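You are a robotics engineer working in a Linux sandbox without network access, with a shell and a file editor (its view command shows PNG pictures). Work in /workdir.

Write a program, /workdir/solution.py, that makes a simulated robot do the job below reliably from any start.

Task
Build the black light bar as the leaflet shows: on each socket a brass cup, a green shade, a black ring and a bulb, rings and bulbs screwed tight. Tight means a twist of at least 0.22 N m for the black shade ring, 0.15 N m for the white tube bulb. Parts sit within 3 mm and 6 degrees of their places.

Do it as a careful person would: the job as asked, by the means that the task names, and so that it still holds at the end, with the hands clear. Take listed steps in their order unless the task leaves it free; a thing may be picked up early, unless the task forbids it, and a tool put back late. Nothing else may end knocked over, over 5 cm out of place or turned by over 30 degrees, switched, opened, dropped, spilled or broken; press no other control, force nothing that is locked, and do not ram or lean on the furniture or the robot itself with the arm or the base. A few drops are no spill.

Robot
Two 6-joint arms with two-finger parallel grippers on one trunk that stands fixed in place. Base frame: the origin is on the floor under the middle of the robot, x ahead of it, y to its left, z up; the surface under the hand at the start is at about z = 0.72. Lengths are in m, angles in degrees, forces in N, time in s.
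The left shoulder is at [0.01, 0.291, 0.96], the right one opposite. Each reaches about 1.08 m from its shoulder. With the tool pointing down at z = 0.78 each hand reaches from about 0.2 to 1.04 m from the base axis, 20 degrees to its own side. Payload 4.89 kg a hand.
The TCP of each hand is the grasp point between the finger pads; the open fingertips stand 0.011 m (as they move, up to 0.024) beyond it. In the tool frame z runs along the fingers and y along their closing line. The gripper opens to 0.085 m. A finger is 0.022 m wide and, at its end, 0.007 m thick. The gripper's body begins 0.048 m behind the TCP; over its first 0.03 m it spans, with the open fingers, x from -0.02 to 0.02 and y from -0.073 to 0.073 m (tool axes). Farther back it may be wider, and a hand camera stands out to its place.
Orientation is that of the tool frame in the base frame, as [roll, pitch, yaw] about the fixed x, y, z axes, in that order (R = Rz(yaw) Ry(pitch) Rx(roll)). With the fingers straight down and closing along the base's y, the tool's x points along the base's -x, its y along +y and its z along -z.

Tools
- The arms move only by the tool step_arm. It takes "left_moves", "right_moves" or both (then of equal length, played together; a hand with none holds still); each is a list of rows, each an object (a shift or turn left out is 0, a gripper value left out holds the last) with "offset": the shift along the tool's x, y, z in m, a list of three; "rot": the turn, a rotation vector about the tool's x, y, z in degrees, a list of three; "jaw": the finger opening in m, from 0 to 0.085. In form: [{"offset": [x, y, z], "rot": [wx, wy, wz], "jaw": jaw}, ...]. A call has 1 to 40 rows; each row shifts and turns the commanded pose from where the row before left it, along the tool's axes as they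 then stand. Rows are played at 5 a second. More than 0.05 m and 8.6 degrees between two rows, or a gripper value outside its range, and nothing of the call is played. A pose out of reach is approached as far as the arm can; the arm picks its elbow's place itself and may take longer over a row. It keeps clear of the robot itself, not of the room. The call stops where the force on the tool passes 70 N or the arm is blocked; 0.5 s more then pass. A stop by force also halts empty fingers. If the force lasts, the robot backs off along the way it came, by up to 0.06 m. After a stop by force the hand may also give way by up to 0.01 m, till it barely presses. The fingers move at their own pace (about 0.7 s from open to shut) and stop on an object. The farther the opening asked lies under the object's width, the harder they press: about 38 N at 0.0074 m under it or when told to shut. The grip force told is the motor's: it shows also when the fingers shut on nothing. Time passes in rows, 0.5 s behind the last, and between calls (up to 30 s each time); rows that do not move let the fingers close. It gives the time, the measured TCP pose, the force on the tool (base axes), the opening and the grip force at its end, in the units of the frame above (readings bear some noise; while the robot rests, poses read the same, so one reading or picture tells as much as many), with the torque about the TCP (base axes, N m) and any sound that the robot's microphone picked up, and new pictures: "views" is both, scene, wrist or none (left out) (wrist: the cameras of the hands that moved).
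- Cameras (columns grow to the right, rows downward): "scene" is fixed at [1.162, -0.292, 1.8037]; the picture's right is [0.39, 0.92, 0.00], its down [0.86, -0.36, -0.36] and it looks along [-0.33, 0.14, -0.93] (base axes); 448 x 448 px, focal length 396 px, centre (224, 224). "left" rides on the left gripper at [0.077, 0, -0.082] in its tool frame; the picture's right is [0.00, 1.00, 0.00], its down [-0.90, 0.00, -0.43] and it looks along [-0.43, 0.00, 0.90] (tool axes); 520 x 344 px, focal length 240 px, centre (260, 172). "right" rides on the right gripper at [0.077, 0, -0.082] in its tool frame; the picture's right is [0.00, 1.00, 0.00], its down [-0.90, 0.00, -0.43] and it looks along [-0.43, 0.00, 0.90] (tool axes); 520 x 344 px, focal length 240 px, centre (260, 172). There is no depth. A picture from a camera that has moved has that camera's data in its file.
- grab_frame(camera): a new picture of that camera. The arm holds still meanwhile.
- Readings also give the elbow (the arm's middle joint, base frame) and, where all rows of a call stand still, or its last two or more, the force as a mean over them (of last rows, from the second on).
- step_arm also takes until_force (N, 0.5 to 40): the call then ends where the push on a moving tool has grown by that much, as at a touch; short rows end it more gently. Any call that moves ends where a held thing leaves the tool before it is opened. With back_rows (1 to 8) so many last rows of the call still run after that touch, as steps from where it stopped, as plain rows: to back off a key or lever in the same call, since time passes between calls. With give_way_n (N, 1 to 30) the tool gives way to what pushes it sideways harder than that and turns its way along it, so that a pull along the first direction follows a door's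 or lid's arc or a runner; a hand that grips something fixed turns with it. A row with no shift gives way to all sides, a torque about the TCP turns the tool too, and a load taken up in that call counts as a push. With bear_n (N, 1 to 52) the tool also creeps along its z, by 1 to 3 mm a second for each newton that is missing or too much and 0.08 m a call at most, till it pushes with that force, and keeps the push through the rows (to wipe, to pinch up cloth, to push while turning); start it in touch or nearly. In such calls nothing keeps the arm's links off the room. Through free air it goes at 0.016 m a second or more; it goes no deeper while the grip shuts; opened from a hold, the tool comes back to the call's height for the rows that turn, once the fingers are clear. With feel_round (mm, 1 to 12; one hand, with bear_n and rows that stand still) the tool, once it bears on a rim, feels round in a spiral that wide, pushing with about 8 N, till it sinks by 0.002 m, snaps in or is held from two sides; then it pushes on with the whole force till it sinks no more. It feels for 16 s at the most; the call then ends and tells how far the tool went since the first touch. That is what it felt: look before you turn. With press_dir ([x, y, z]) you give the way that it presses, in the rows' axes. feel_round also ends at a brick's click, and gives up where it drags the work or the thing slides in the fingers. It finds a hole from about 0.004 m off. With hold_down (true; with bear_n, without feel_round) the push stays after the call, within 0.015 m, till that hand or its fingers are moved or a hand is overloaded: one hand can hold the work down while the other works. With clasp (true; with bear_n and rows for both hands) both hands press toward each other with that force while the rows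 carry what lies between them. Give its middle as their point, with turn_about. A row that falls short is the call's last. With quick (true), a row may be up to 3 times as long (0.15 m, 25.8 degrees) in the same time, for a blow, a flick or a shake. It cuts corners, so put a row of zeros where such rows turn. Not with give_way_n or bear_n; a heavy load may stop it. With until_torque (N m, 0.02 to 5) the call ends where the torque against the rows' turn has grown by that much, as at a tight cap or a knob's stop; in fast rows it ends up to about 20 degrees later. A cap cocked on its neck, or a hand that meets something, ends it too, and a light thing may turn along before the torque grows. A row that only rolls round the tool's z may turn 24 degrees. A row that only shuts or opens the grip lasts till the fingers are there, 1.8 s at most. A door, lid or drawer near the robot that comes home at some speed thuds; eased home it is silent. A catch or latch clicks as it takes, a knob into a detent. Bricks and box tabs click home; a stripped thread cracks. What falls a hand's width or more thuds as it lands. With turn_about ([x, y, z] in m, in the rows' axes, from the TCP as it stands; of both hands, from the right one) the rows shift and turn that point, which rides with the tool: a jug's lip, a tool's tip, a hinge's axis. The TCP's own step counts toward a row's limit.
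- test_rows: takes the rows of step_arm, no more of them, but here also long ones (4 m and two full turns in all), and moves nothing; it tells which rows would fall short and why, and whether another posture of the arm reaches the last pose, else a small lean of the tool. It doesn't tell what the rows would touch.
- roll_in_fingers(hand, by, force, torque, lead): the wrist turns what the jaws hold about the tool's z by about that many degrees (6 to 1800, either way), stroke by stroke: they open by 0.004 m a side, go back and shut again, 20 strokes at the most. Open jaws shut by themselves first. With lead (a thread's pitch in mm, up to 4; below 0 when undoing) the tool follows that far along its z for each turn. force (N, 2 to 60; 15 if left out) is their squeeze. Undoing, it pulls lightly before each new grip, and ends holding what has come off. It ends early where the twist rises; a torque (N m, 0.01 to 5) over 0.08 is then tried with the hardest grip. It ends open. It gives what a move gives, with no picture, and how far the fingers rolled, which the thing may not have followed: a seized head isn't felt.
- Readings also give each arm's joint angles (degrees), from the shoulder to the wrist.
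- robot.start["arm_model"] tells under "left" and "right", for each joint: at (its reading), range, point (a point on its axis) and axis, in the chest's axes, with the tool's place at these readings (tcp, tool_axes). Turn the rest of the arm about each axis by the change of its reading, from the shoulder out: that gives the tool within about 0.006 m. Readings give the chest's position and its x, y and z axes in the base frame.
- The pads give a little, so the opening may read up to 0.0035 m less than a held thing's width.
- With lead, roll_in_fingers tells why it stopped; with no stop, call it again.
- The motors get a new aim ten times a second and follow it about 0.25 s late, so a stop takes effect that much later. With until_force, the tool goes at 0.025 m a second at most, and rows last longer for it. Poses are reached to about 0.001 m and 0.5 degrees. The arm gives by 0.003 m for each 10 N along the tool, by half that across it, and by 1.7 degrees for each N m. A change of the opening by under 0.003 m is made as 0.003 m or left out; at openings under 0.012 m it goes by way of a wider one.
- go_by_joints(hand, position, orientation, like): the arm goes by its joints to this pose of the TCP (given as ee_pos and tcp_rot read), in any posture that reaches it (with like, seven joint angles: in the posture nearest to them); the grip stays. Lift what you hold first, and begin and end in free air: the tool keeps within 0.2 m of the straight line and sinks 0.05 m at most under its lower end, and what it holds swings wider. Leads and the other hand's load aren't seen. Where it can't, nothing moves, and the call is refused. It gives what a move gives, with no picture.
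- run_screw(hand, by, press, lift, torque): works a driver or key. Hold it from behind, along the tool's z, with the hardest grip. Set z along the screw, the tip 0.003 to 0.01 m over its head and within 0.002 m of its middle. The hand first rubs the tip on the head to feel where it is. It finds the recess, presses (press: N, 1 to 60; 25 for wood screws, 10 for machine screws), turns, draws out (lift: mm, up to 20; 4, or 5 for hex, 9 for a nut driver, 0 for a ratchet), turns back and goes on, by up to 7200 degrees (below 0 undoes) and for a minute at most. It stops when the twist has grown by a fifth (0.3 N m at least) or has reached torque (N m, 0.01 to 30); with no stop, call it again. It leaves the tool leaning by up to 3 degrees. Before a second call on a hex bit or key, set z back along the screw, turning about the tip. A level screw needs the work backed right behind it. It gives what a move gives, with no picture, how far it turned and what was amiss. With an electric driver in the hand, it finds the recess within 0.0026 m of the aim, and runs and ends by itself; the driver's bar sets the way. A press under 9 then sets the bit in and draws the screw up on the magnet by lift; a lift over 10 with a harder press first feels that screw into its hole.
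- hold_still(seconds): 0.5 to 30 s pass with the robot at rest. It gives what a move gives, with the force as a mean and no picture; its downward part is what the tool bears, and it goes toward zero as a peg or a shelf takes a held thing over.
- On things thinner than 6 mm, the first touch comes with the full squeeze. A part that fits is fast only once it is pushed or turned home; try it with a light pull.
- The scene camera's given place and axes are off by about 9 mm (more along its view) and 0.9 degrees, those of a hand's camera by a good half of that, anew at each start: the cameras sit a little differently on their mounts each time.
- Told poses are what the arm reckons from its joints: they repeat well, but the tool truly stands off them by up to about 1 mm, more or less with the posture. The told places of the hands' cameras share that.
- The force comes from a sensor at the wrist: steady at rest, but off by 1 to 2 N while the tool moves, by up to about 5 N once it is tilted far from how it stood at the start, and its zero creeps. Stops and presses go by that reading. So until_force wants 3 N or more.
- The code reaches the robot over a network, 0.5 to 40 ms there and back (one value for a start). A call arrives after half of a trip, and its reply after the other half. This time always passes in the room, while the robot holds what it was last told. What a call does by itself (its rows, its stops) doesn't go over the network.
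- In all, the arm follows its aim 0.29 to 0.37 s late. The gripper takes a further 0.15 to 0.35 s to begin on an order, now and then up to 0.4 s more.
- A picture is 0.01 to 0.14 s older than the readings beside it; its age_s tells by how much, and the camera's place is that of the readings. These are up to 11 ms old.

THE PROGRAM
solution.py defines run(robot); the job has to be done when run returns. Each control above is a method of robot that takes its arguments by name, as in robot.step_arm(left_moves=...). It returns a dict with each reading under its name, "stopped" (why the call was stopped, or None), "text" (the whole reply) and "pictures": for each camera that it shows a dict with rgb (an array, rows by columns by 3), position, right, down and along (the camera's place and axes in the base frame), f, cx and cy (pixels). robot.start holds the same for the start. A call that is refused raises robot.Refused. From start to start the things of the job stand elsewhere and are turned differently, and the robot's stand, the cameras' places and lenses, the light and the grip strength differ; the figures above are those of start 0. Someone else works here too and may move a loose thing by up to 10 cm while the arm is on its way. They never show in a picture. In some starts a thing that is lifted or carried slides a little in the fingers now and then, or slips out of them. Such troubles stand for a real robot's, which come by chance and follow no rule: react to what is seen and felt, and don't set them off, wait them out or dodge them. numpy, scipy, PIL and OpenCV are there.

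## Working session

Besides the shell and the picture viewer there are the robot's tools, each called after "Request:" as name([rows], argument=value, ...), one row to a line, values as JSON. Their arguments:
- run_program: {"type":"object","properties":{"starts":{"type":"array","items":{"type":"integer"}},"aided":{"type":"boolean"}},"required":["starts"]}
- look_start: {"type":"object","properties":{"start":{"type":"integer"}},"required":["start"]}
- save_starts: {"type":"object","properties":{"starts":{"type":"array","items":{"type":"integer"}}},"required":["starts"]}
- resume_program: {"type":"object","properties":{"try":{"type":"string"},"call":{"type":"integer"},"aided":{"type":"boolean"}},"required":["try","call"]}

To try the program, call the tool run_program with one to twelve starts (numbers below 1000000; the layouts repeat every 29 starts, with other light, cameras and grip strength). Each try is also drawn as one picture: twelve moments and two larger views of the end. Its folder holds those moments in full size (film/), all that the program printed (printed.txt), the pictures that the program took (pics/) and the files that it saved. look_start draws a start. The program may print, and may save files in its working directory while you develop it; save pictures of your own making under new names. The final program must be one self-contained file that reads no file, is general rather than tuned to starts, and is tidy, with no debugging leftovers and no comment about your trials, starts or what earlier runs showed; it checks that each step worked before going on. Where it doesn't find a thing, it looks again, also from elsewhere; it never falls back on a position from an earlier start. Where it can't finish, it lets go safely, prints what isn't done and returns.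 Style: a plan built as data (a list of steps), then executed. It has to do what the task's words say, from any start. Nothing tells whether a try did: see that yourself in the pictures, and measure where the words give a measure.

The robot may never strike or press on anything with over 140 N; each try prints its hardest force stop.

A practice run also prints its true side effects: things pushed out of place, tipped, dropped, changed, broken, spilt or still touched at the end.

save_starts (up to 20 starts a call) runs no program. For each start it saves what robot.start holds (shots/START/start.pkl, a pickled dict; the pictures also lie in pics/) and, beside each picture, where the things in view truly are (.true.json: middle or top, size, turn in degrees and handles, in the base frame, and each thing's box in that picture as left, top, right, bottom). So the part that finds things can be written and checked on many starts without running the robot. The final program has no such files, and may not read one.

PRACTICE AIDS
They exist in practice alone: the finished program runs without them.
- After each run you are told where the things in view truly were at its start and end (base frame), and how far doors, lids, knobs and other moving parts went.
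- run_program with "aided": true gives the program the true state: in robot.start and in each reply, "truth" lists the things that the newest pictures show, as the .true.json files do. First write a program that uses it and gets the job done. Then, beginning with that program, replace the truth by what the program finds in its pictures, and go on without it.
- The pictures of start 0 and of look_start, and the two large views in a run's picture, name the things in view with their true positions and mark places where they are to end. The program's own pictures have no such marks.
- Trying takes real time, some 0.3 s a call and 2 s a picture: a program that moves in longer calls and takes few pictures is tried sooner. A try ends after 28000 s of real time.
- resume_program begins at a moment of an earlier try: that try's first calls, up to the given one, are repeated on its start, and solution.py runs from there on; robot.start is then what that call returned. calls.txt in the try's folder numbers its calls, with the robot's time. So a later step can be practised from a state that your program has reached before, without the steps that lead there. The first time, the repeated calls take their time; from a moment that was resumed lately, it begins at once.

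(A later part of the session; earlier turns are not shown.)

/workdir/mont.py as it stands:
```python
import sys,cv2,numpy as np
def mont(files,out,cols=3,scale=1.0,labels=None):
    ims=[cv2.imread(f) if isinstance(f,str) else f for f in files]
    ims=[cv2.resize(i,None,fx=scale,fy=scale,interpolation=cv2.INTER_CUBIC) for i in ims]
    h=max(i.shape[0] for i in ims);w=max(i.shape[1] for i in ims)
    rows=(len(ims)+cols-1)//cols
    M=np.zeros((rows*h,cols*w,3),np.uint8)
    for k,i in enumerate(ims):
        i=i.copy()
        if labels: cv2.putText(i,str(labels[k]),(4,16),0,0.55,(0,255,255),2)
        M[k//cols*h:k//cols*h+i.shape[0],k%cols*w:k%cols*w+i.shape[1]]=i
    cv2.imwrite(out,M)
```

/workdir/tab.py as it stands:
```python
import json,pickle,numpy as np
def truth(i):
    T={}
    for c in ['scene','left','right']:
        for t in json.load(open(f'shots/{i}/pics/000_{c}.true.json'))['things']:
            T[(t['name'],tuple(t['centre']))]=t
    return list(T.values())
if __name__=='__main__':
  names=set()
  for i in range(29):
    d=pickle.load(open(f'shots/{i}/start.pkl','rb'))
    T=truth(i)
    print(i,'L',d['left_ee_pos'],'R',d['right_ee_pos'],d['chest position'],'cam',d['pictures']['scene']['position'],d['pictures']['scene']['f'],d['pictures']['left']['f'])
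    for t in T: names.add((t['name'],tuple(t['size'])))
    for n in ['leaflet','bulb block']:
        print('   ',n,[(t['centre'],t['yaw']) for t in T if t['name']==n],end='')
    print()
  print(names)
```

View /workdir/v/a.png

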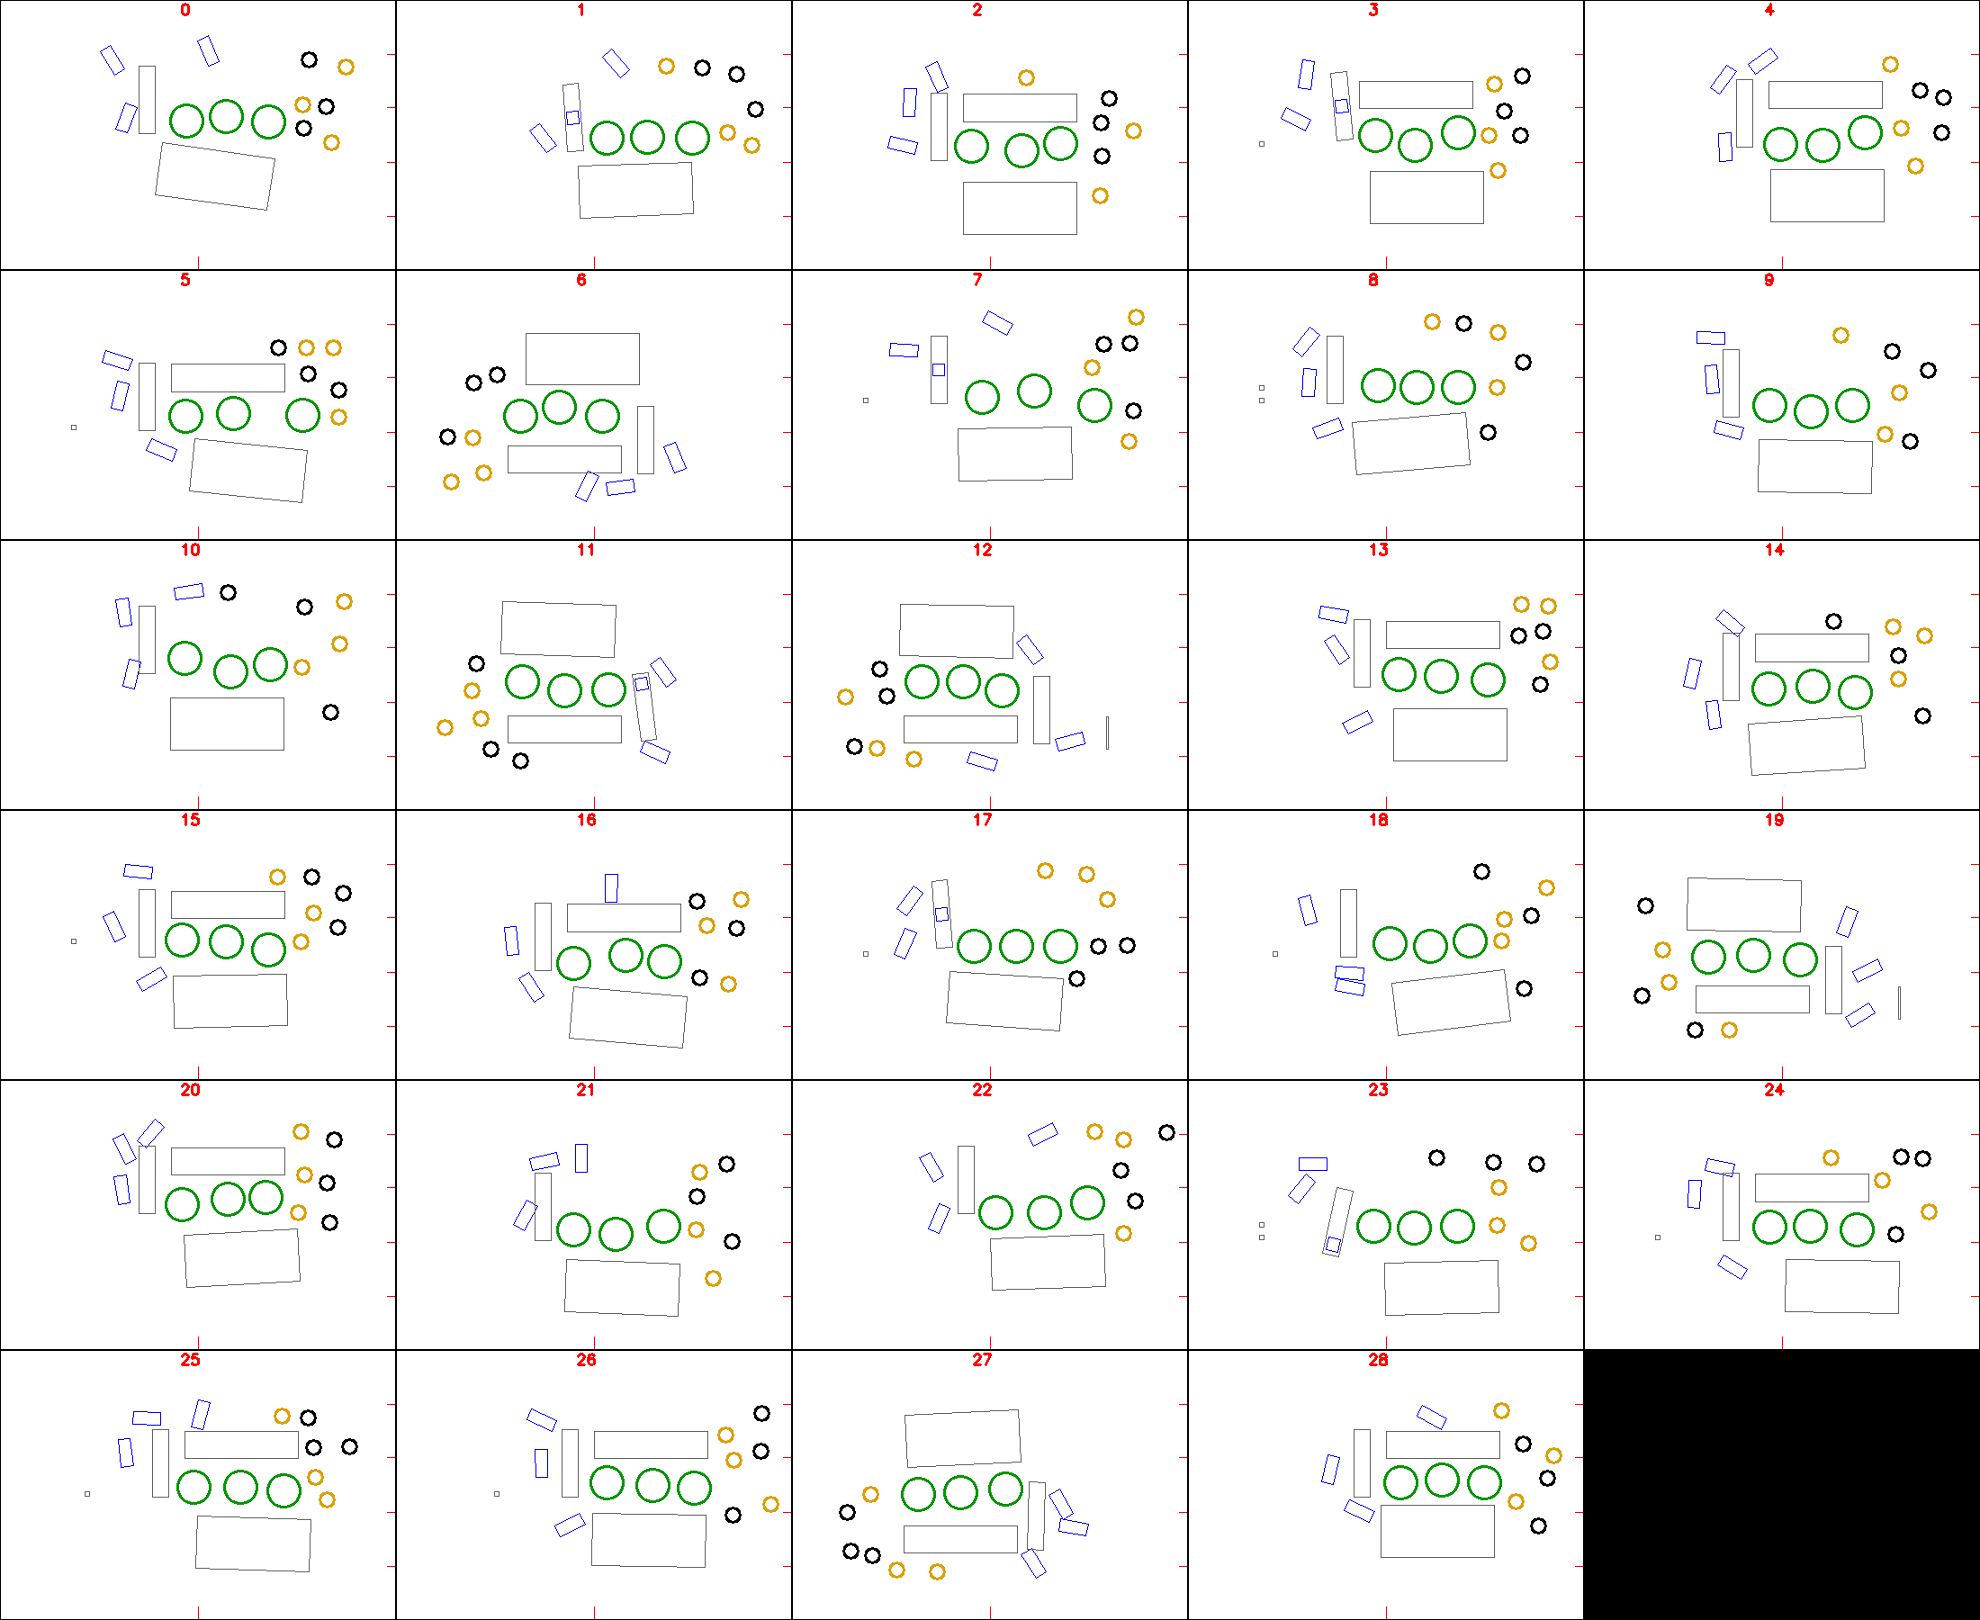

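```bash
cd /workdir; python3 -c "
from tab import *
for i in range(29):
    for t in truth(i):
        if 'bar' in t['name'] or (t['name'].endswith('bulb') and abs(t['tilt']-93)>1): print(i,t)
"
python3 -c "
from tab import *
import pickle
for i in [6,1,2]:
    d=pickle.load(open(f'shots/{i}/start.pkl','rb'))
    print(d['arm_model'])
"

```

```text
1 {'name': 'white tube bulb', 'centre': [0.764, 0.078, 0.775], 'size': [0.045, 0.045, 0.103], 'yaw': 94.0, 'tilt': 0, 'foot_top_z': [0.724, 0.827]}
2 {'name': 'white tube bulb', 'centre': [0.914, 0.196, 0.741], 'size': [0.045, 0.045, 0.103], 'yaw': -66.0, 'tilt': 87, 'foot_top_z': [0.707, 0.775], 'box': [496, 293, 516, 312]}
2 {'name': 'black light bar', 'centre': [0.8, -0.11, 0.757], 'size': [0.42, 0.1, 0.074], 'yaw': 90.0, 'tilt': 0, 'foot_top_z': [0.72, 0.794], 'box': [291, 253, 498, 309]}
3 {'name': 'white tube bulb', 'centre': [0.807, 0.164, 0.775], 'size': [0.045, 0.045, 0.103], 'yaw': 95.0, 'tilt': 0, 'foot_top_z': [0.724, 0.827]}
3 {'name': 'black light bar', 'centre': [0.85, -0.11, 0.757], 'size': [0.42, 0.1, 0.074], 'yaw': 90.0, 'tilt': 0, 'foot_top_z': [0.72, 0.794], 'box': [296, 200, 520, 258]}
4 {'name': 'black light bar', 'centre': [0.85, -0.16, 0.757], 'size': [0.42, 0.1, 0.074], 'yaw': 90.0, 'tilt': 0, 'foot_top_z': [0.72, 0.794], 'box': [297, 269, 512, 325]}
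5 {'name': 'black light bar', 'centre': [0.8, -0.11, 0.757], 'size': [0.42, 0.1, 0.074], 'yaw': 90.0, 'tilt': 0, 'foot_top_z': [0.72, 0.794], 'box': [269, 209, 485, 262]}
6 {'name': 'black light bar', 'centre': [0.5, 0.11, 0.757], 'size': [0.42, 0.1, 0.074], 'yaw': -90.0, 'tilt': 0, 'foot_top_z': [0.72, 0.794], 'box': [237, 0, 520, 83]}
7 {'name': 'white tube bulb', 'centre': [0.83, 0.19, 0.775], 'size': [0.045, 0.045, 0.103], 'yaw': 90.0, 'tilt': 0, 'foot_top_z': [0.724, 0.827], 'box': [512, 303, 520, 322]}
11 {'name': 'white tube bulb', 'centre': [0.667, -0.177, 0.775], 'size': [0.045, 0.045, 0.103], 'yaw': -83.0, 'tilt': 0, 'foot_top_z': [0.724, 0.827], 'box': [121, 169, 166, 213]}
11 {'name': 'black light bar', 'centre': [0.5, 0.11, 0.757], 'size': [0.42, 0.1, 0.074], 'yaw': -90.0, 'tilt': 0, 'foot_top_z': [0.72, 0.794], 'box': [189, 22, 520, 107]}
12 {'name': 'black light bar', 'centre': [0.5, 0.11, 0.757], 'size': [0.42, 0.1, 0.074], 'yaw': -90.0, 'tilt': 0, 'foot_top_z': [0.72, 0.794], 'box': [259, 34, 520, 116]}
13 {'name': 'black light bar', 'centre': [0.85, -0.21, 0.757], 'size': [0.42, 0.1, 0.074], 'yaw': 90.0, 'tilt': 0, 'foot_top_z': [0.72, 0.794], 'box': [244, 299, 396, 344]}
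14 {'name': 'black light bar', 'centre': [0.8, -0.11, 0.757], 'size': [0.42, 0.1, 0.074], 'yaw': 90.0, 'tilt': 0, 'foot_top_z': [0.72, 0.794], 'box': [341, 192, 520, 242]}
15 {'name': 'black light bar', 'centre': [0.85, -0.11, 0.757], 'size': [0.42, 0.1, 0.074], 'yaw': 90.0, 'tilt': 0, 'foot_top_z': [0.72, 0.794], 'box': [320, 230, 520, 282]}
16 {'name': 'black light bar', 'centre': [0.8, -0.11, 0.757], 'size': [0.42, 0.1, 0.074], 'yaw': 90.0, 'tilt': 0, 'foot_top_z': [0.72, 0.794], 'box': [328, 207, 520, 272]}
17 {'name': 'white tube bulb', 'centre': [0.814, 0.178, 0.775], 'size': [0.045, 0.045, 0.103], 'yaw': 94.0, 'tilt': 0, 'foot_top_z': [0.724, 0.827]}
19 {'name': 'black light bar', 'centre': [0.5, 0.11, 0.757], 'size': [0.42, 0.1, 0.074], 'yaw': -90.0, 'tilt': 0, 'foot_top_z': [0.72, 0.794], 'box': [259, 37, 520, 112]}
20 {'name': 'white tube bulb', 'centre': [1.001, 0.175, 0.742], 'size': [0.045, 0.045, 0.103], 'yaw': -130.0, 'tilt': 90, 'foot_top_z': [0.719, 0.766]}
20 {'name': 'black light bar', 'centre': [0.9, -0.11, 0.757], 'size': [0.42, 0.1, 0.074], 'yaw': 90.0, 'tilt': 0, 'foot_top_z': [0.72, 0.794], 'box': [243, 257, 423, 303]}
21 {'name': 'white tube bulb', 'centre': [0.698, 0.253, 0.742], 'size': [0.045, 0.045, 0.103], 'yaw': -119.0, 'tilt': 91, 'foot_top_z': [0.711, 0.774]}
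23 {'name': 'white tube bulb', 'centre': [0.59, 0.195, 0.775], 'size': [0.045, 0.045, 0.103], 'yaw': 78.0, 'tilt': 0, 'foot_top_z': [0.724, 0.827]}
24 {'name': 'black light bar', 'centre': [0.8, -0.11, 0.757], 'size': [0.42, 0.1, 0.074], 'yaw': 90.0, 'tilt': 0, 'foot_top_z': [0.72, 0.794], 'box': [323, 184, 520, 235]}
25 {'name': 'black light bar', 'centre': [0.85, -0.16, 0.757], 'size': [0.42, 0.1, 0.074], 'yaw': 90.0, 'tilt': 0, 'foot_top_z': [0.72, 0.794], 'box': [325, 231, 520, 281]}
26 {'name': 'black light bar', 'centre': [0.85, -0.21, 0.757], 'size': [0.42, 0.1, 0.074], 'yaw': 90.0, 'tilt': 0, 'foot_top_z': [0.72, 0.794], 'box': [288, 277, 478, 327]}
27 {'name': 'white tube bulb', 'centre': [0.411, -0.163, 0.742], 'size': [0.045, 0.045, 0.103], 'yaw': 122.0, 'tilt': 90, 'foot_top_z': [0.716, 0.769], 'box': [132, 0, 186, 37]}
27 {'name': 'black light bar', 'centre': [0.5, 0.11, 0.757], 'size': [0.42, 0.1, 0.074], 'yaw': -90.0, 'tilt': 0, 'foot_top_z': [0.72, 0.794], 'box': [209, 26, 520, 113]}
28 {'name': 'black light bar', 'centre': [0.85, -0.21, 0.757], 'size': [0.42, 0.1, 0.074], 'yaw': 90.0, 'tilt': 0, 'foot_top_z': [0.72, 0.794], 'box': [299, 300, 394, 344]}
{'left': {'at': [-17.33, -5.72, 0.0, 120.17, 114.42, 89.96, -17.27], 'range': [[-170.0, 170.0], [-95.0, 112.0], [0.0, 0.0], [2.0, 164.0], [-66.0, 273.0], [-170.0, 170.0], [-175.0, 175.0]], 'point': [[0.06, 0.42, 0.0], [0.1011, 0.2883, 0.0], [0.1011, 0.2883, 0.0], [0.0216, 0.4007, 0.4229], [0.3623, 0.507, 0.2607], [0.4001, 0.3857, 0.2607], [0.4956, 0.4154, 0.1606]], 'axis': [[0.0, 0.0, -1.0], [-0.2978, 0.9546, 0.0], [0.0, 0.0, 0.0], [-0.2978, 0.9546, 0.0], [0.2978, -0.9546, 0.0], [0.9546, 0.2978, -0.0004], [0.0001, 0.0008, 1.0]], 'slides': [False, False, False, False, False, False, False], 'tcp': [0.4955, 0.4153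, 0.0186], 'tool_axes': [[-1.0, -0.001, 0.0001], [-0.001, 1.0, -0.0008], [-0.0001, -0.0008, -1.0]]}, 'right': {'at': [20.96, 20.49, 0.0, 86.91, 107.48, 90.08, 20.84], 'range': [[-170.0, 170.0], [-95.0, 112.0], [0.0, 0.0], [2.0, 164.0], [-66.0, 273.0], [-170.0, 170.0], [-175.0, 175.0]], 'point': [[0.06, -0.42, 0.0], [0.0106, -0.2911, 0.0], [0.0106, -0.2911, 0.0], [0.1964, -0.3603, 0.3981], [0.5457, -0.2265, 0.2809], [0.5003, -0.1079, 0.2809], [0.5938, -0.0722, 0.181]], 'axis': [[0.0, 0.0, 1.0], [-0.3577, 0.9338, 0.0], [0.0, 0.0, 0.0], [-0.3577, 0.9338, 0.0], [0.3577, -0.9338, 0.0], [-0.9338, -0.3577, -0.0013], [0.0018, -0.0009, -1.0]], 'slides': [False, False, False, False, False, False, False], 'tcp': [0.5941, -0.0723, 0.039], 'tool_axes': [[-1.0, -0.0022, -0.0018], [-0.0022, 1.0, -0.0009], [0.0018, -0.0009, -1.0]]}}
{'left': {'at': [27.99, 20.84, 0.0, 78.64, 99.49, 90.01, 27.97], 'range': [[-170.0, 170.0], [-95.0, 112.0], [0.0, 0.0], [2.0, 164.0], [-66.0, 273.0], [-170.0, 170.0], [-175.0, 175.0]], 'point': [[0.06, 0.42, 0.0], [-0.0048, 0.2981, 0.0], [-0.0048, 0.2981, 0.0], [0.1902, 0.3429, 0.3972], [0.5317, 0.1614, 0.3326], [0.4721, 0.0493, 0.3326], [0.5604, 0.0023, 0.2327]], 'axis': [[0.0, 0.0, -1.0], [0.4693, 0.8831, 0.0], [0.0, 0.0, 0.0], [0.4693, 0.8831, 0.0], [-0.4693, -0.8831, 0.0], [0.8831, -0.4693, 0.0002], [-0.0003, 0.0, 1.0]], 'slides': [False, False, False, False, False, False, False], 'tcp': [0.5605, 0.0024, 0.0906], 'tool_axes': [[-1.0, 0.0003, -0.0003], [0.0003, 1.0, 0.0], [0.0003, 0.0, -1.0]]}, 'right': {'at': [-20.03, -1.49, 0.0, 115.5, 113.96, 89.95, -20.02], 'range': [[-170.0, 170.0], [-95.0, 112.0], [0.0, 0.0], [2.0, 164.0], [-66.0, 273.0], [-170.0, 170.0], [-175.0, 175.0]], 'point': [[0.06, -0.42, 0.0], [0.1073, -0.2903, 0.0], [0.1073, -0.2903, 0.0],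 [0.052, -0.4096, 0.4249], [0.3884, -0.5323, 0.2654], [0.4319, -0.413, 0.2654], [0.5259, -0.4471, 0.1653]], 'axis': [[0.0, 0.0, 1.0], [0.3425, 0.9395, 0.0], [0.0, 0.0, 0.0], [0.3425, 0.9395, 0.0], [-0.3425, -0.9395, 0.0], [-0.9395, 0.3425, 0.0008], [-0.0004, 0.0011, -1.0]], 'slides': [False, False, False, False, False, False, False], 'tcp': [0.5258, -0.4469, 0.0233], 'tool_axes': [[-1.0, 0.0002, 0.0004], [0.0002, 1.0, 0.0011], [-0.0004, 0.0011, -1.0]]}}
{'left': {'at': [22.61, 14.58, 0.0, 84.7, 99.28, 89.98, 22.62], 'range': [[-170.0, 170.0], [-95.0, 112.0], [0.0, 0.0], [2.0, 164.0], [-66.0, 273.0], [-170.0, 170.0], [-175.0, 175.0]], 'point': [[0.06, 0.42, 0.0], [0.0069, 0.2926, 0.0], [0.0069, 0.2926, 0.0], [0.1561, 0.3724, 0.4113], [0.5132, 0.2236, 0.3481], [0.4644, 0.1064, 0.3481], [0.5567, 0.0679, 0.248]], 'axis': [[0.0, 0.0, -1.0], [0.3845, 0.9231, 0.0], [0.0, 0.0, 0.0], [0.3845, 0.9231, 0.0], [-0.3845, -0.9231, 0.0], [0.9231, -0.3845, -0.0001], [0.0002, 0.0002, 1.0]], 'slides': [False, False, False, False, False, False, False], 'tcp': [0.5566, 0.0679, 0.106], 'tool_axes': [[-1.0, -0.0001, 0.0002], [-0.0001, 1.0, -0.0002], [-0.0002, -0.0002, -1.0]]}, 'right': {'at': [-16.01, -15.95, 0.0, 120.64, 104.83, 90.17, -16.09], 'range': [[-170.0, 170.0], [-95.0, 112.0], [0.0, 0.0], [2.0, 164.0], [-66.0, 273.0], [-170.0, 170.0], [-175.0, 175.0]], 'point': [[0.06, -0.42, 0.0], [0.0981, -0.2874, 0.0], [0.0981, -0.2874, 0.0], [-0.0503, -0.3811, 0.4086], [0.3141, -0.4856, 0.3092], [0.3492, -0.3636, 0.3092], [0.4454, -0.3915, 0.2095]], 'axis': [[0.0, 0.0, 1.0], [0.2758, 0.9612, 0.0], [0.0, 0.0, 0.0], [0.2758, 0.9612, 0.0], [-0.2758, -0.9612, 0.0], [-0.9612, 0.2758, -0.0024], [0.0015, -0.0034, -1.0]], 'slides': [False, False, False, False, False, False, False], 'tcp': [0.4456, -0.392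, 0.0674], 'tool_axes': [[-1.0, -0.0014, -0.0015], [-0.0014, 1.0, -0.0034], [0.0015, -0.0034, -1.0]]}}
```

Request:
look_start(start=12)

```text
time_s: 0.0
left_ee_pos: [0.5858, 0.4719, 1.0696]
left_tcp_rot: [-180.0, -0.1, 180.0]
left_wrist_force: [0.0, 0.0, 0.0]
left_moment: [0.0, 0.0, 0.0]
left_opening: 0.0851
left_grip_force: 0.1
left_joint angles: [-20.3, 3.6, 0.0, 97.1, 100.6, 90.0, -20.3]
left_elbow: [0.0869, 0.4231, 1.3838]
right_ee_pos: [0.5509, -0.103, 1.0217]
right_tcp_rot: [179.8, 0.0, 180.0]
right_wrist_force: [0.0, 0.0, 0.0]
right_moment: [0.0, 0.0, 0.0]
right_opening: 0.0851
right_grip_force: 0.0
right_joint angles: [19.6, 12.5, 0.0, 93.9, 106.6, 89.9, 19.5]
right_elbow: [0.1448, -0.3818, 1.375]
chest position: [-0.0, -0.0001, 0.9599]
chest axes: [[1.0, 0.0, 0.0], [0.0, 1.0, 0.0], [0.0, 0.0, 1.0]]
pictures: runs/003_start12/pics/000_scene.png, runs/003_start12/pics/000_right.png, runs/003_start12/pics/000_left.png
```

```bash
cd /workdir; python3 -c "
from mont import *
mont(['shots/12/pics/000_left.png','shots/12/pics/000_right.png','shots/11/pics/000_right.png','shots/6/pics/000_right.png'],'v/a.png',2,1.8)
"
```

```text
(no output)
```

View /workdir/v/a.png

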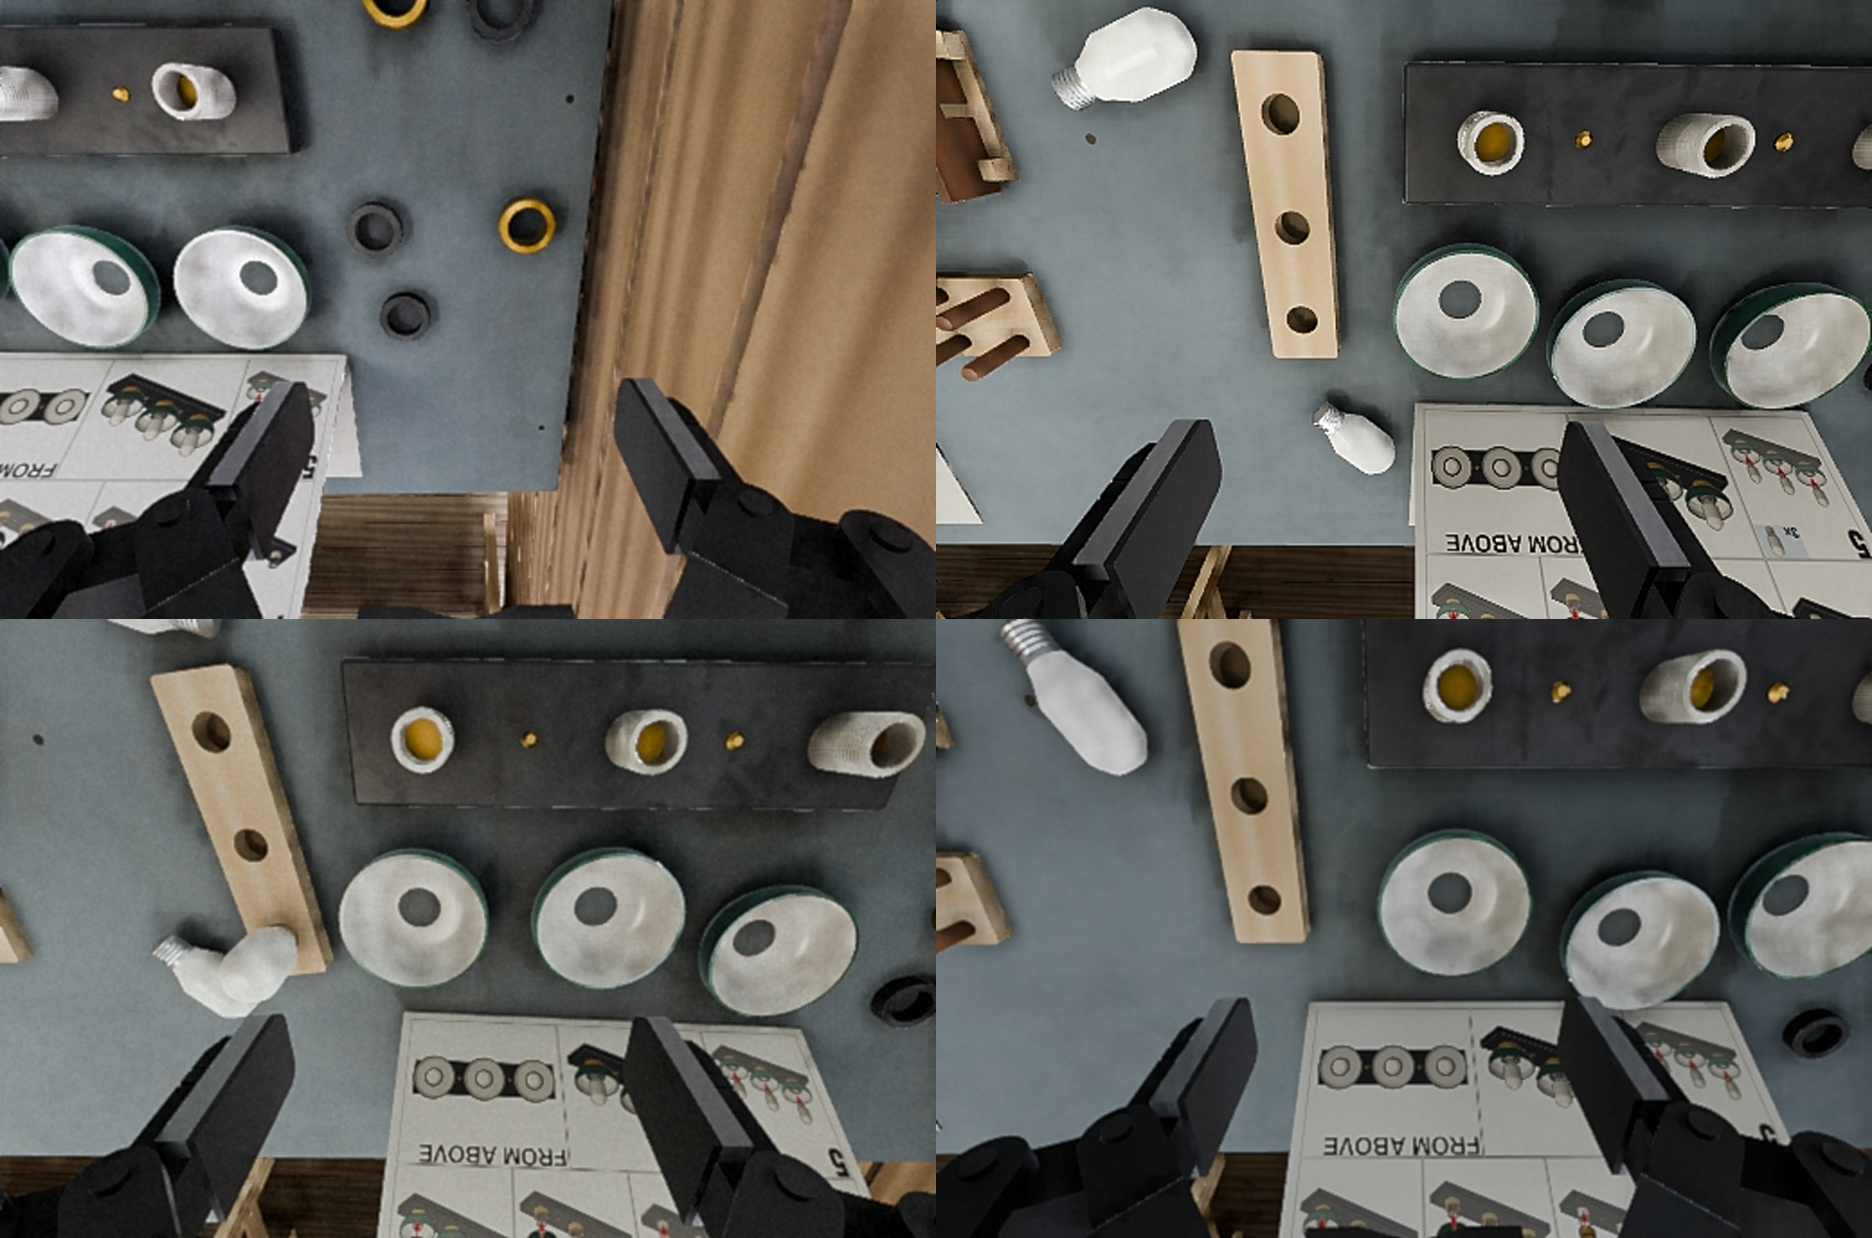

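View /workdir/runs/003_start12/pics/000_scene.png

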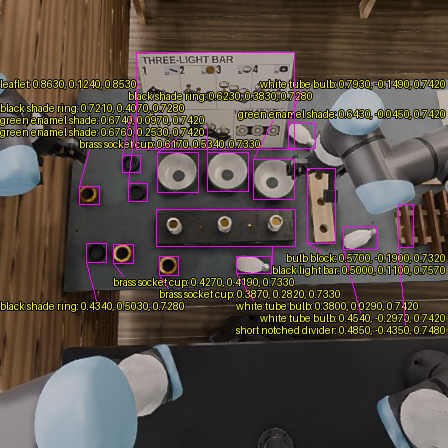

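```bash
mkdir -p /workdir/x && cd /workdir && cat > x/base.py <<'E'
import numpy as np, json, time, os, pickle
from scipy.spatial.transform import Rotation as Rot
np.set_printoptions(precision=4,suppress=True,linewidth=200)
def rv(v): return Rot.from_rotvec(np.radians(v)).as_matrix()
DOWN=np.diag([-1.,1,-1])
def tool(yaw=0,pitch=0,roll=0):
    # pitch>0: tool z leans toward -x_tool (outward at yaw 0)
    return rv([0,0,yaw])@DOWN@rv([0,-pitch,0])@rv([roll,0,0])
def ik(hand,p,R):
    M=np.diag([1,-1.,1]) if hand=='left' else np.eye(3)
    p=M@p;R=M@R@M;z=R[:,2]
    w=p-0.242*z-np.array([0.06,-0.42,0.96])
    q1=np.arctan2(w[1],w[0])-np.arcsin(0.134/np.hypot(w[0],w[1]))
    u=np.array([np.cos(q1),np.sin(q1),0]);v=np.array([-u[1],u[0],0])
    d=np.cross(z,v);d/=np.linalg.norm(d)
    w1=w-0.1*d;a,b=w1@u,w1[2];L=np.hypot(a,b)
    c=(L*L-.425**2-.392**2)/(2*.425*.392)
    if c>1: return None
    q3=np.arccos(c);q2=np.arctan2(a,b)-np.arctan2(.392*np.sin(q3),.425+.392*c)
    q4=q2+q3+np.arctan2(d[2],d@u);q5=np.arccos(z@v)
    q6=np.arctan2(np.cross(-d,R[:,0])@z,-d@R[:,0])
    return np.degrees([q1,q2,q3,q4,q5,q6])
class X:
    def __init__(s,robot):
        s.r=robot;s.last=robot.start;s.log=[]
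    def pose(s,h):
        return np.array(s.last[h+'_ee_pos']),Rot.from_euler('xyz',s.last[h+'_tcp_rot'],degrees=True).as_matrix()
    def rows(s,p0,R0,poses,jaw=None,step=0.04,turn=8):
        rows=[]
        for p,R in poses:
            p=np.array(p,float);w=Rot.from_matrix(R0.T@R).as_rotvec(degrees=True)
            n=max(1,int(np.ceil(max(np.linalg.norm(p-p0)/step,np.linalg.norm(w)/turn))))
            for k in range(n):
                Rk=R0@rv(w*k/n)
                r={'offset':(Rk.T@(p-p0)/n).tolist(),'rot':(w/n).tolist()}
                if jaw is not None: r['jaw']=jaw
                rows.append(r)
            p0,R0=p,R
        return rows
    def show(s,h,tag=''):
        l=s.last
        print(tag,'t',l['time_s'],l[h+'_ee_pos'],l[h+'_tcp_rot'],'F',l[h+'_wrist_force'],'M',l[h+'_moment'],'jaw',l[h+'_opening'],l[h+'_grip_force'],'q',l[h+'_joint angles'],l['stopped'],{k:v for k,v in l.items() if not k.startswith(('left_','right_','chest','pictures','text','truth','time_s','stopped','arm_model'))})
    def go(s,h,poses,jaw=None,step=0.04,turn=8,tag='',**kw):
        p0,R0=s.pose(h);rows=s.rows(p0,R0,poses,jaw,step,turn)
        for i in range(0,len(rows),40):
            s.last=s.r.step_arm(**{h+'_moves':rows[i:i+40]},**kw)
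            if s.last['stopped']: break
        s.show(h,tag);return s.last
    def still(s,h,n=3,jaw=None,tag='',**kw):
        s.last=s.r.step_arm(**{h+'_moves':[{'jaw':jaw} if jaw is not None else {'offset':[0,0,0]}]*n},**kw);s.show(h,tag);return s.last
    def pic(s,c):
        r=s.r.grab_frame(camera=c);return r
    def truth(s,r=None,name=''):
        for t in (r or s.last).get('truth',[]):
            if name in t['name']: print('   ',{k:v for k,v in t.items() if k!='box'})
def lookat(target,yaw,pitch,dist):
    R=tool(yaw,pitch);al=R@np.array([-0.43,0,0.903]);c=np.array(target)-dist*al
    return c-R@np.array([0.077,0,-0.082]),R
E
cat > x/e1.py <<'E'
def run(robot):
    print(os.getcwd(),os.listdir('.'),os.path.exists('/workdir/shots'))
    x=X(robot)
    print(robot.start.get('truth'))
    t0=time.time()
    h='right'
    p,R=x.pose(h);print(ik(h,p,R))
    for tg,yaw,pitch,dist in [([0.87,0.12,0.85],0,25,0.30),([0.5,-0.03,0.794],0,0,0.2),([0.5,-0.03,0.77],0,30,0.25),([0.643,-0.045,0.742],60,20,0.22),([0.454,-0.297,0.742],15,-25,0.2),([0.57,-0.19,0.744],0,-25,0.2)]:
        P=lookat(tg,yaw,pitch,dist);print(P[0],ik(h,*P))
        p,R=x.pose(h)
        x.go(h,[(p+[0,0,0.05],R),(P[0]+[0,0,0.05],P[1]),P],views='wrist');print(time.time()-t0)
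    print(x.last['text'])
    h='left'
    for tg,yaw,pitch,dist in [([0.617,0.534,0.733],0,0,0.16),([0.617,0.534,0.733],0,20,0.2),([0.623,0.383,0.733],0,0,0.16),([0.427,0.419,0.733],0,-25,0.16)]:
        P=lookat(tg,yaw,pitch,dist);print(P[0],ik(h,*P))
        p,R=x.pose(h)
        x.go(h,[(p+[0,0,0.05],R),(P[0]+[0,0,0.05],P[1]),P],views='wrist');print(time.time()-t0)
    x.go(h,[(P[0]+[0,0,0.1],tool())],jaw=0.0,views='both')
    r=x.pic('left');print(r.keys(),r['text'])
E
cat x/base.py x/e1.py > solution.py
```

```text
(no output)
```

Request:
run_program(starts=[12], aided=true)

```text
start 12: the program ran to its end; ended at 27 s after 12 calls; force stops 0; side effects: none; picture: runs/004_start12/film.png
truly, at the start (base frame, m): brass socket cup middle [0.617, 0.534, 0.733], turned -30.0 degrees; green enamel shade middle [0.676, 0.253, 0.742], turned 176.0 degrees; brass socket cup middle [0.427, 0.419, 0.733], turned -97.0 degrees; green enamel shade middle [0.674, 0.097, 0.742], turned -89.0 degrees; brass socket cup middle [0.387, 0.282, 0.733], turned -36.0 degrees; green enamel shade middle [0.643, -0.045, 0.742], turned -90.0 degrees; black shade ring middle [0.721, 0.407, 0.728], turned -113.0 degrees; white tube bulb middle [0.38, 0.029, 0.742], turned 163.0 degrees; black shade ring middle [0.434, 0.503, 0.728], turned 170.0 degrees; white tube bulb middle [0.454, -0.297, 0.742], turned -164.0 degrees; black shade ring middle [0.623, 0.383, 0.728], turned 68.0 degrees; white tube bulb middle [0.793, -0.149, 0.742], turned 128.0 degrees; bulb block middle [0.57, -0.19, 0.732], turned -90.0 degrees; black light bar middle [0.5, 0.11, 0.757], turned -90.0 degrees; short notched divider middle [0.485, -0.435, 0.748], turned -90.0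 degrees; leaflet middle [0.863, 0.124, 0.853], turned -91.0 degrees
truly, at the end (base frame, m): brass socket cup middle [0.617, 0.534, 0.733], turned -30.0 degrees; green enamel shade middle [0.676, 0.253, 0.742], turned 176.0 degrees; brass socket cup middle [0.427, 0.419, 0.733], turned -97.0 degrees; green enamel shade middle [0.674, 0.097, 0.742], turned -89.0 degrees; brass socket cup middle [0.387, 0.282, 0.733], turned -36.0 degrees; green enamel shade middle [0.643, -0.045, 0.742], turned -90.0 degrees; black shade ring middle [0.721, 0.407, 0.728], turned -113.0 degrees; white tube bulb middle [0.38, 0.029, 0.742], turned 163.0 degrees; black shade ring middle [0.434, 0.503, 0.728], turned 170.0 degrees; white tube bulb middle [0.454, -0.297, 0.742], turned -164.0 degrees; black shade ring middle [0.623, 0.383, 0.728], turned 68.0 degrees; white tube bulb middle [0.793, -0.149, 0.742], turned 128.0 degrees; bulb block middle [0.57, -0.19, 0.732], turned -90.0 degrees; walnut cup peg middle [0.636, -0.46, 0.759], turned -90.0 degrees; short notched divider middle [0.485, -0.435, 0.748], turned -90.0 degrees; walnut cup peg middle [0.684, -0.46, 0.759], turned -90.0 degrees
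right_wrist_force: [-0.2, 0.5, 0.8]
right_moment: [-0.12, -0.07, 0.03]
right_opening: 0.0851
right_grip_force: 0.1
right_joint angles: [8.2, 35.7, 0.0, 86.1, 97.0, 86.4, 7.8]
right_elbow: [0.3053, -0.3781, 1.3051]
right joints allow a turn about the tool's z of: [160.0, -180.0]
chest position: [-0.0, -0.0001, 0.9599]
chest axes: [[1.0, 0.0001, 0.0], [-0.0001, 1.0, 0.0], [0.0, 0.0, 1.0]]
[0.6252 0.534  0.7955] [-24.8421  28.5967 110.3651 138.9618  90.     -24.8421]
 t 18.5 [0.5983, 0.4885, 1.0432] [-179.9, -0.1, 180.0] F [0.1, 0.2, 0.1] M [-0.03, 0.04, 0.0] jaw 0.0851 0.1 q [-21.6, 6.3, 0.0, 98.0, 104.2, 90.0, -21.6] stopped in row 7 (left hand): the arm was blocked (forearm on something outside); the commanded pose is now the measured one {"left joints allow a turn about the tool's z of": [150.0, -190.0], 'the left forearm leant on something, up to 38 N': '', 'stops so far': 1}
12.484987497329712
[0.5748 0.534  0.8226] [-32.2318  18.9554 131.6092 167.6772  79.4895 -30.6461]
 t 20.0 [0.595, 0.4975, 1.0552] [-180.0, 3.6, 179.8] F [-0.5, 0.3, -0.3] M [-0.04, -0.07, 0.0] jaw 0.0851 0.1 q [-23.2, 3.8, 0.0, 100.0, 107.0, 88.6, -23.3] stopped in row 5 (left hand): the arm was blocked (forearm on something outside); the commanded pose is now the measured one {"left joints allow a turn about the tool's z of": [150.0, -190.0], 'the left forearm leant on something, up to 52 N': '', 'stops so far': 2}
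13.220909118652344
[0.6312 0.383  0.7955] [ -9.8326  28.1907 111.0909 139.2816  90.      -9.8326]
 t 23.1 [0.631, 0.3834, 0.7957] [179.8, -0.2, -180.0] F [-0.1, 0.2, 0.0] M [-0.02, -0.02, 0.0] jaw 0.0851 0.0 q [-9.8, 28.2, 0.0, 111.0, 139.0, 90.2, -9.8] None {"left joints allow a turn about the tool's z of": [160.0, -180.0], 'the left forearm leant on something, up to 7 N': '', 'stops so far': 2}
14.595972061157227
[0.4608 0.419  0.7862] [-15.3329  21.1788 121.0336 117.9985  96.4163 -13.9551]
 t 25.5 [0.4608, 0.4188, 0.7845] [-179.9, -24.9, -180.0] F [0.2, -1.1, -0.2] M [0.16, 0.04, -0.09] jaw 0.0851 0.1 q [-15.4, 21.4, 0.0, 121.1, 118.3, 96.3, -14.0] None {"left joints allow a turn about the tool's z of": [160.0, -190.0], 'stops so far': 2}
15.686318635940552
 t 27.0 [0.4611, 0.4188, 0.8867] [-179.9, 0.0, 179.9] F [0.2, 0.2, -0.5] M [-0.02, 0.04, -0.02] jaw 0.0 29.8 q [-19.4, -2.5, 0.0, 133.3, 130.7, 89.9, -19.5] None {"left joints allow a turn about the tool's z of": [150.0, -190.0], 'stops so far': 2}
dict_keys(['stopped', 'text', 'taken', 'truth', 'pictures']) taken
```

```bash
cd /workdir/runs/004_start12; ls . pics film; cut -c1-400 printed.txt | head -24; cat calls.txt | cut -c1-200; cd /workdir;  python3 -c "
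from mont import *
import glob
f=sorted(glob.glob('runs/004_start12/pics/*right.png'))[1:7]
mont(f,'v/a.png',2,1.8)
"
```

```text
.:
calls.txt
film
film.png
pics
printed.txt
solution.py

film:
00_0s.png
01_6s.png
02_6s.png
03_11s.png
04_11s.png
05_17s.png
06_17s.png
07_23s.png
08_23s.png
09_27s.png
10_27s.png
11_27s.png

pics:
000_left.json
000_left.png
000_right.json
000_right.png
000_scene.json
000_scene.png
001_right.json
001_right.png
002_right.json
002_right.png
004_right.json
004_right.png
005_right.json
005_right.png
007_right.json
007_right.png
008_right.json
008_right.png
010_left.json
010_left.png
011_left.json
011_left.png
012_left.json
012_left.png
014_left.json
014_left.png
015_left.json
015_left.png
015_scene.json
015_scene.png
016_left.json
016_left.png
/workdir/runs/004_start12 ['.link', 'solution.py', 'printed.txt', 'pics'] True
[{'name': 'brass socket cup', 'centre': [0.617, 0.534, 0.733], 'size': [0.054, 0.054, 0.026], 'yaw': -30.0, 'tilt': 0, 'foot_top_z': [0.72, 0.746]}, {'name': 'green enamel shade', 'centre': [0.676, 0.253, 0.742], 'size': [0.125, 0.125, 0.044], 'yaw': 176.0, 'tilt': 0, 'foot_top_z': [0.72, 0.764]}, {'name': 'brass socket cup', 'centre': [0.427, 0.419, 0.733], 'size': [0.054, 0.054, 0.026], 'yaw': -
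[ 19.5157  12.5613  93.9252 106.5533  89.8115  19.5158]
[0.743  0.12   0.9992] [ 33.1888  45.6138  55.4292 122.3607 103.376   30.6602]
 t 3.0 [0.7427, 0.121, 0.9994] [179.8, 24.9, 180.0] F [0.1, -0.5, -0.4] M [0.1, 0.02, 0.06] jaw 0.0851 0.1 q [33.2, 45.6, 0.0, 55.5, 122.4, 103.1, 30.7] None {"right joints allow a turn about the tool's z of": [140.0, -200.0]}
2.740081548690796
[ 0.491  -0.03    0.8926] [ 28.8125  19.8953 105.139  125.0343  90.      28.8125]
 t 6.1 [0.4908, -0.0307, 0.8928] [-179.7, 0.3, -179.8] F [0.0, -0.2, 0.2] M [0.01, 0.02, 0.0] jaw 0.0851 0.2 q [28.9, 19.8, 0.0, 105.2, 125.2, 90.4, 28.8] None {"right joints allow a turn about the tool's z of": [140.0, -200.0]}
4.768286228179932
[ 0.4017 -0.03    0.8792] [ 43.0943  14.9833 129.8823 167.7259 109.9744  39.0161]
 t 8.4 [0.4021, -0.0302, 0.8791] [179.8, 29.8, 179.7] F [-0.1, -0.6, -0.6] M [0.13, -0.07, 0.08] jaw 0.0851 0.1 q [43.0, 14.9, 0.0, 129.8, 167.4, 109.8, 39.2] None {"right joints allow a turn about the tool's z of": [130.0, -210.0]}
6.459929466247559
[ 0.6148 -0.0939  0.8456] [ 12.8388  27.2906 110.1433 151.334   75.4756 -45.3812]
 t 11.4 [0.6143, -0.0931, 0.8458] [179.9, 19.8, -120.1] F [0.6, -0.2, -0.1] M [0.05, 0.07, 0.06] jaw 0.0851 0.0 q [12.9, 27.3, 0.0, 110.0, 151.0, 75.6, -45.2] None {"right joints allow a turn about the tool's z of": [220.0, -130.0]}
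8.360840797424316
[ 0.4864 -0.2883  0.8352] [  2.6171  20.5579 111.382  107.4526  95.1997 -11.2538]
 t 14.5 [0.4868, -0.2887, 0.8342] [179.8, -25.0, -164.6] F [-1.2, 0.3, 0.7] M [-0.08, -0.19, 0.04] jaw 0.0851 0.0 q [2.6, 20.7, 0.0, 111.4, 107.6, 95.2, -11.6] None {"right joints allow a turn about the tool's z of": [180.0, -160.0]}
10.542814254760742
[ 0.6035 -0.19    0.8372] [ 8.3313 35.7514 86.0418 97.0251 86.4892  7.5602]
 t 16.8 [0.6037, -0.1909, 0.8375] [180.0, -25.0, 179.7] F [-0.2, 0.5, 0.8] M [-0.12, -0.07, 0.03] jaw 0.0851 0.1 q [8.2, 35.7, 0.0, 86.1, 97.0, 86.4, 7.8] None {"right joints allow a turn about the tool's z of": [160.0, -180.0]}
11.646465539932251
time_s: 16.8
left_ee_pos: [0.5857, 0.472, 1.0696]
left_tcp_rot: [-180.0, -0.1, 180.0]
1 3.0 s step_arm
2 6.1 s step_arm
3 8.4 s step_arm
4 11.4 s step_arm
5 14.5 s step_arm
6 16.8 s step_arm
7 18.5 s step_arm
8 20.0 s step_arm
9 23.1 s step_arm
10 25.5 s step_arm
11 27.0 s step_arm
12 27.0 s grab_frame
```

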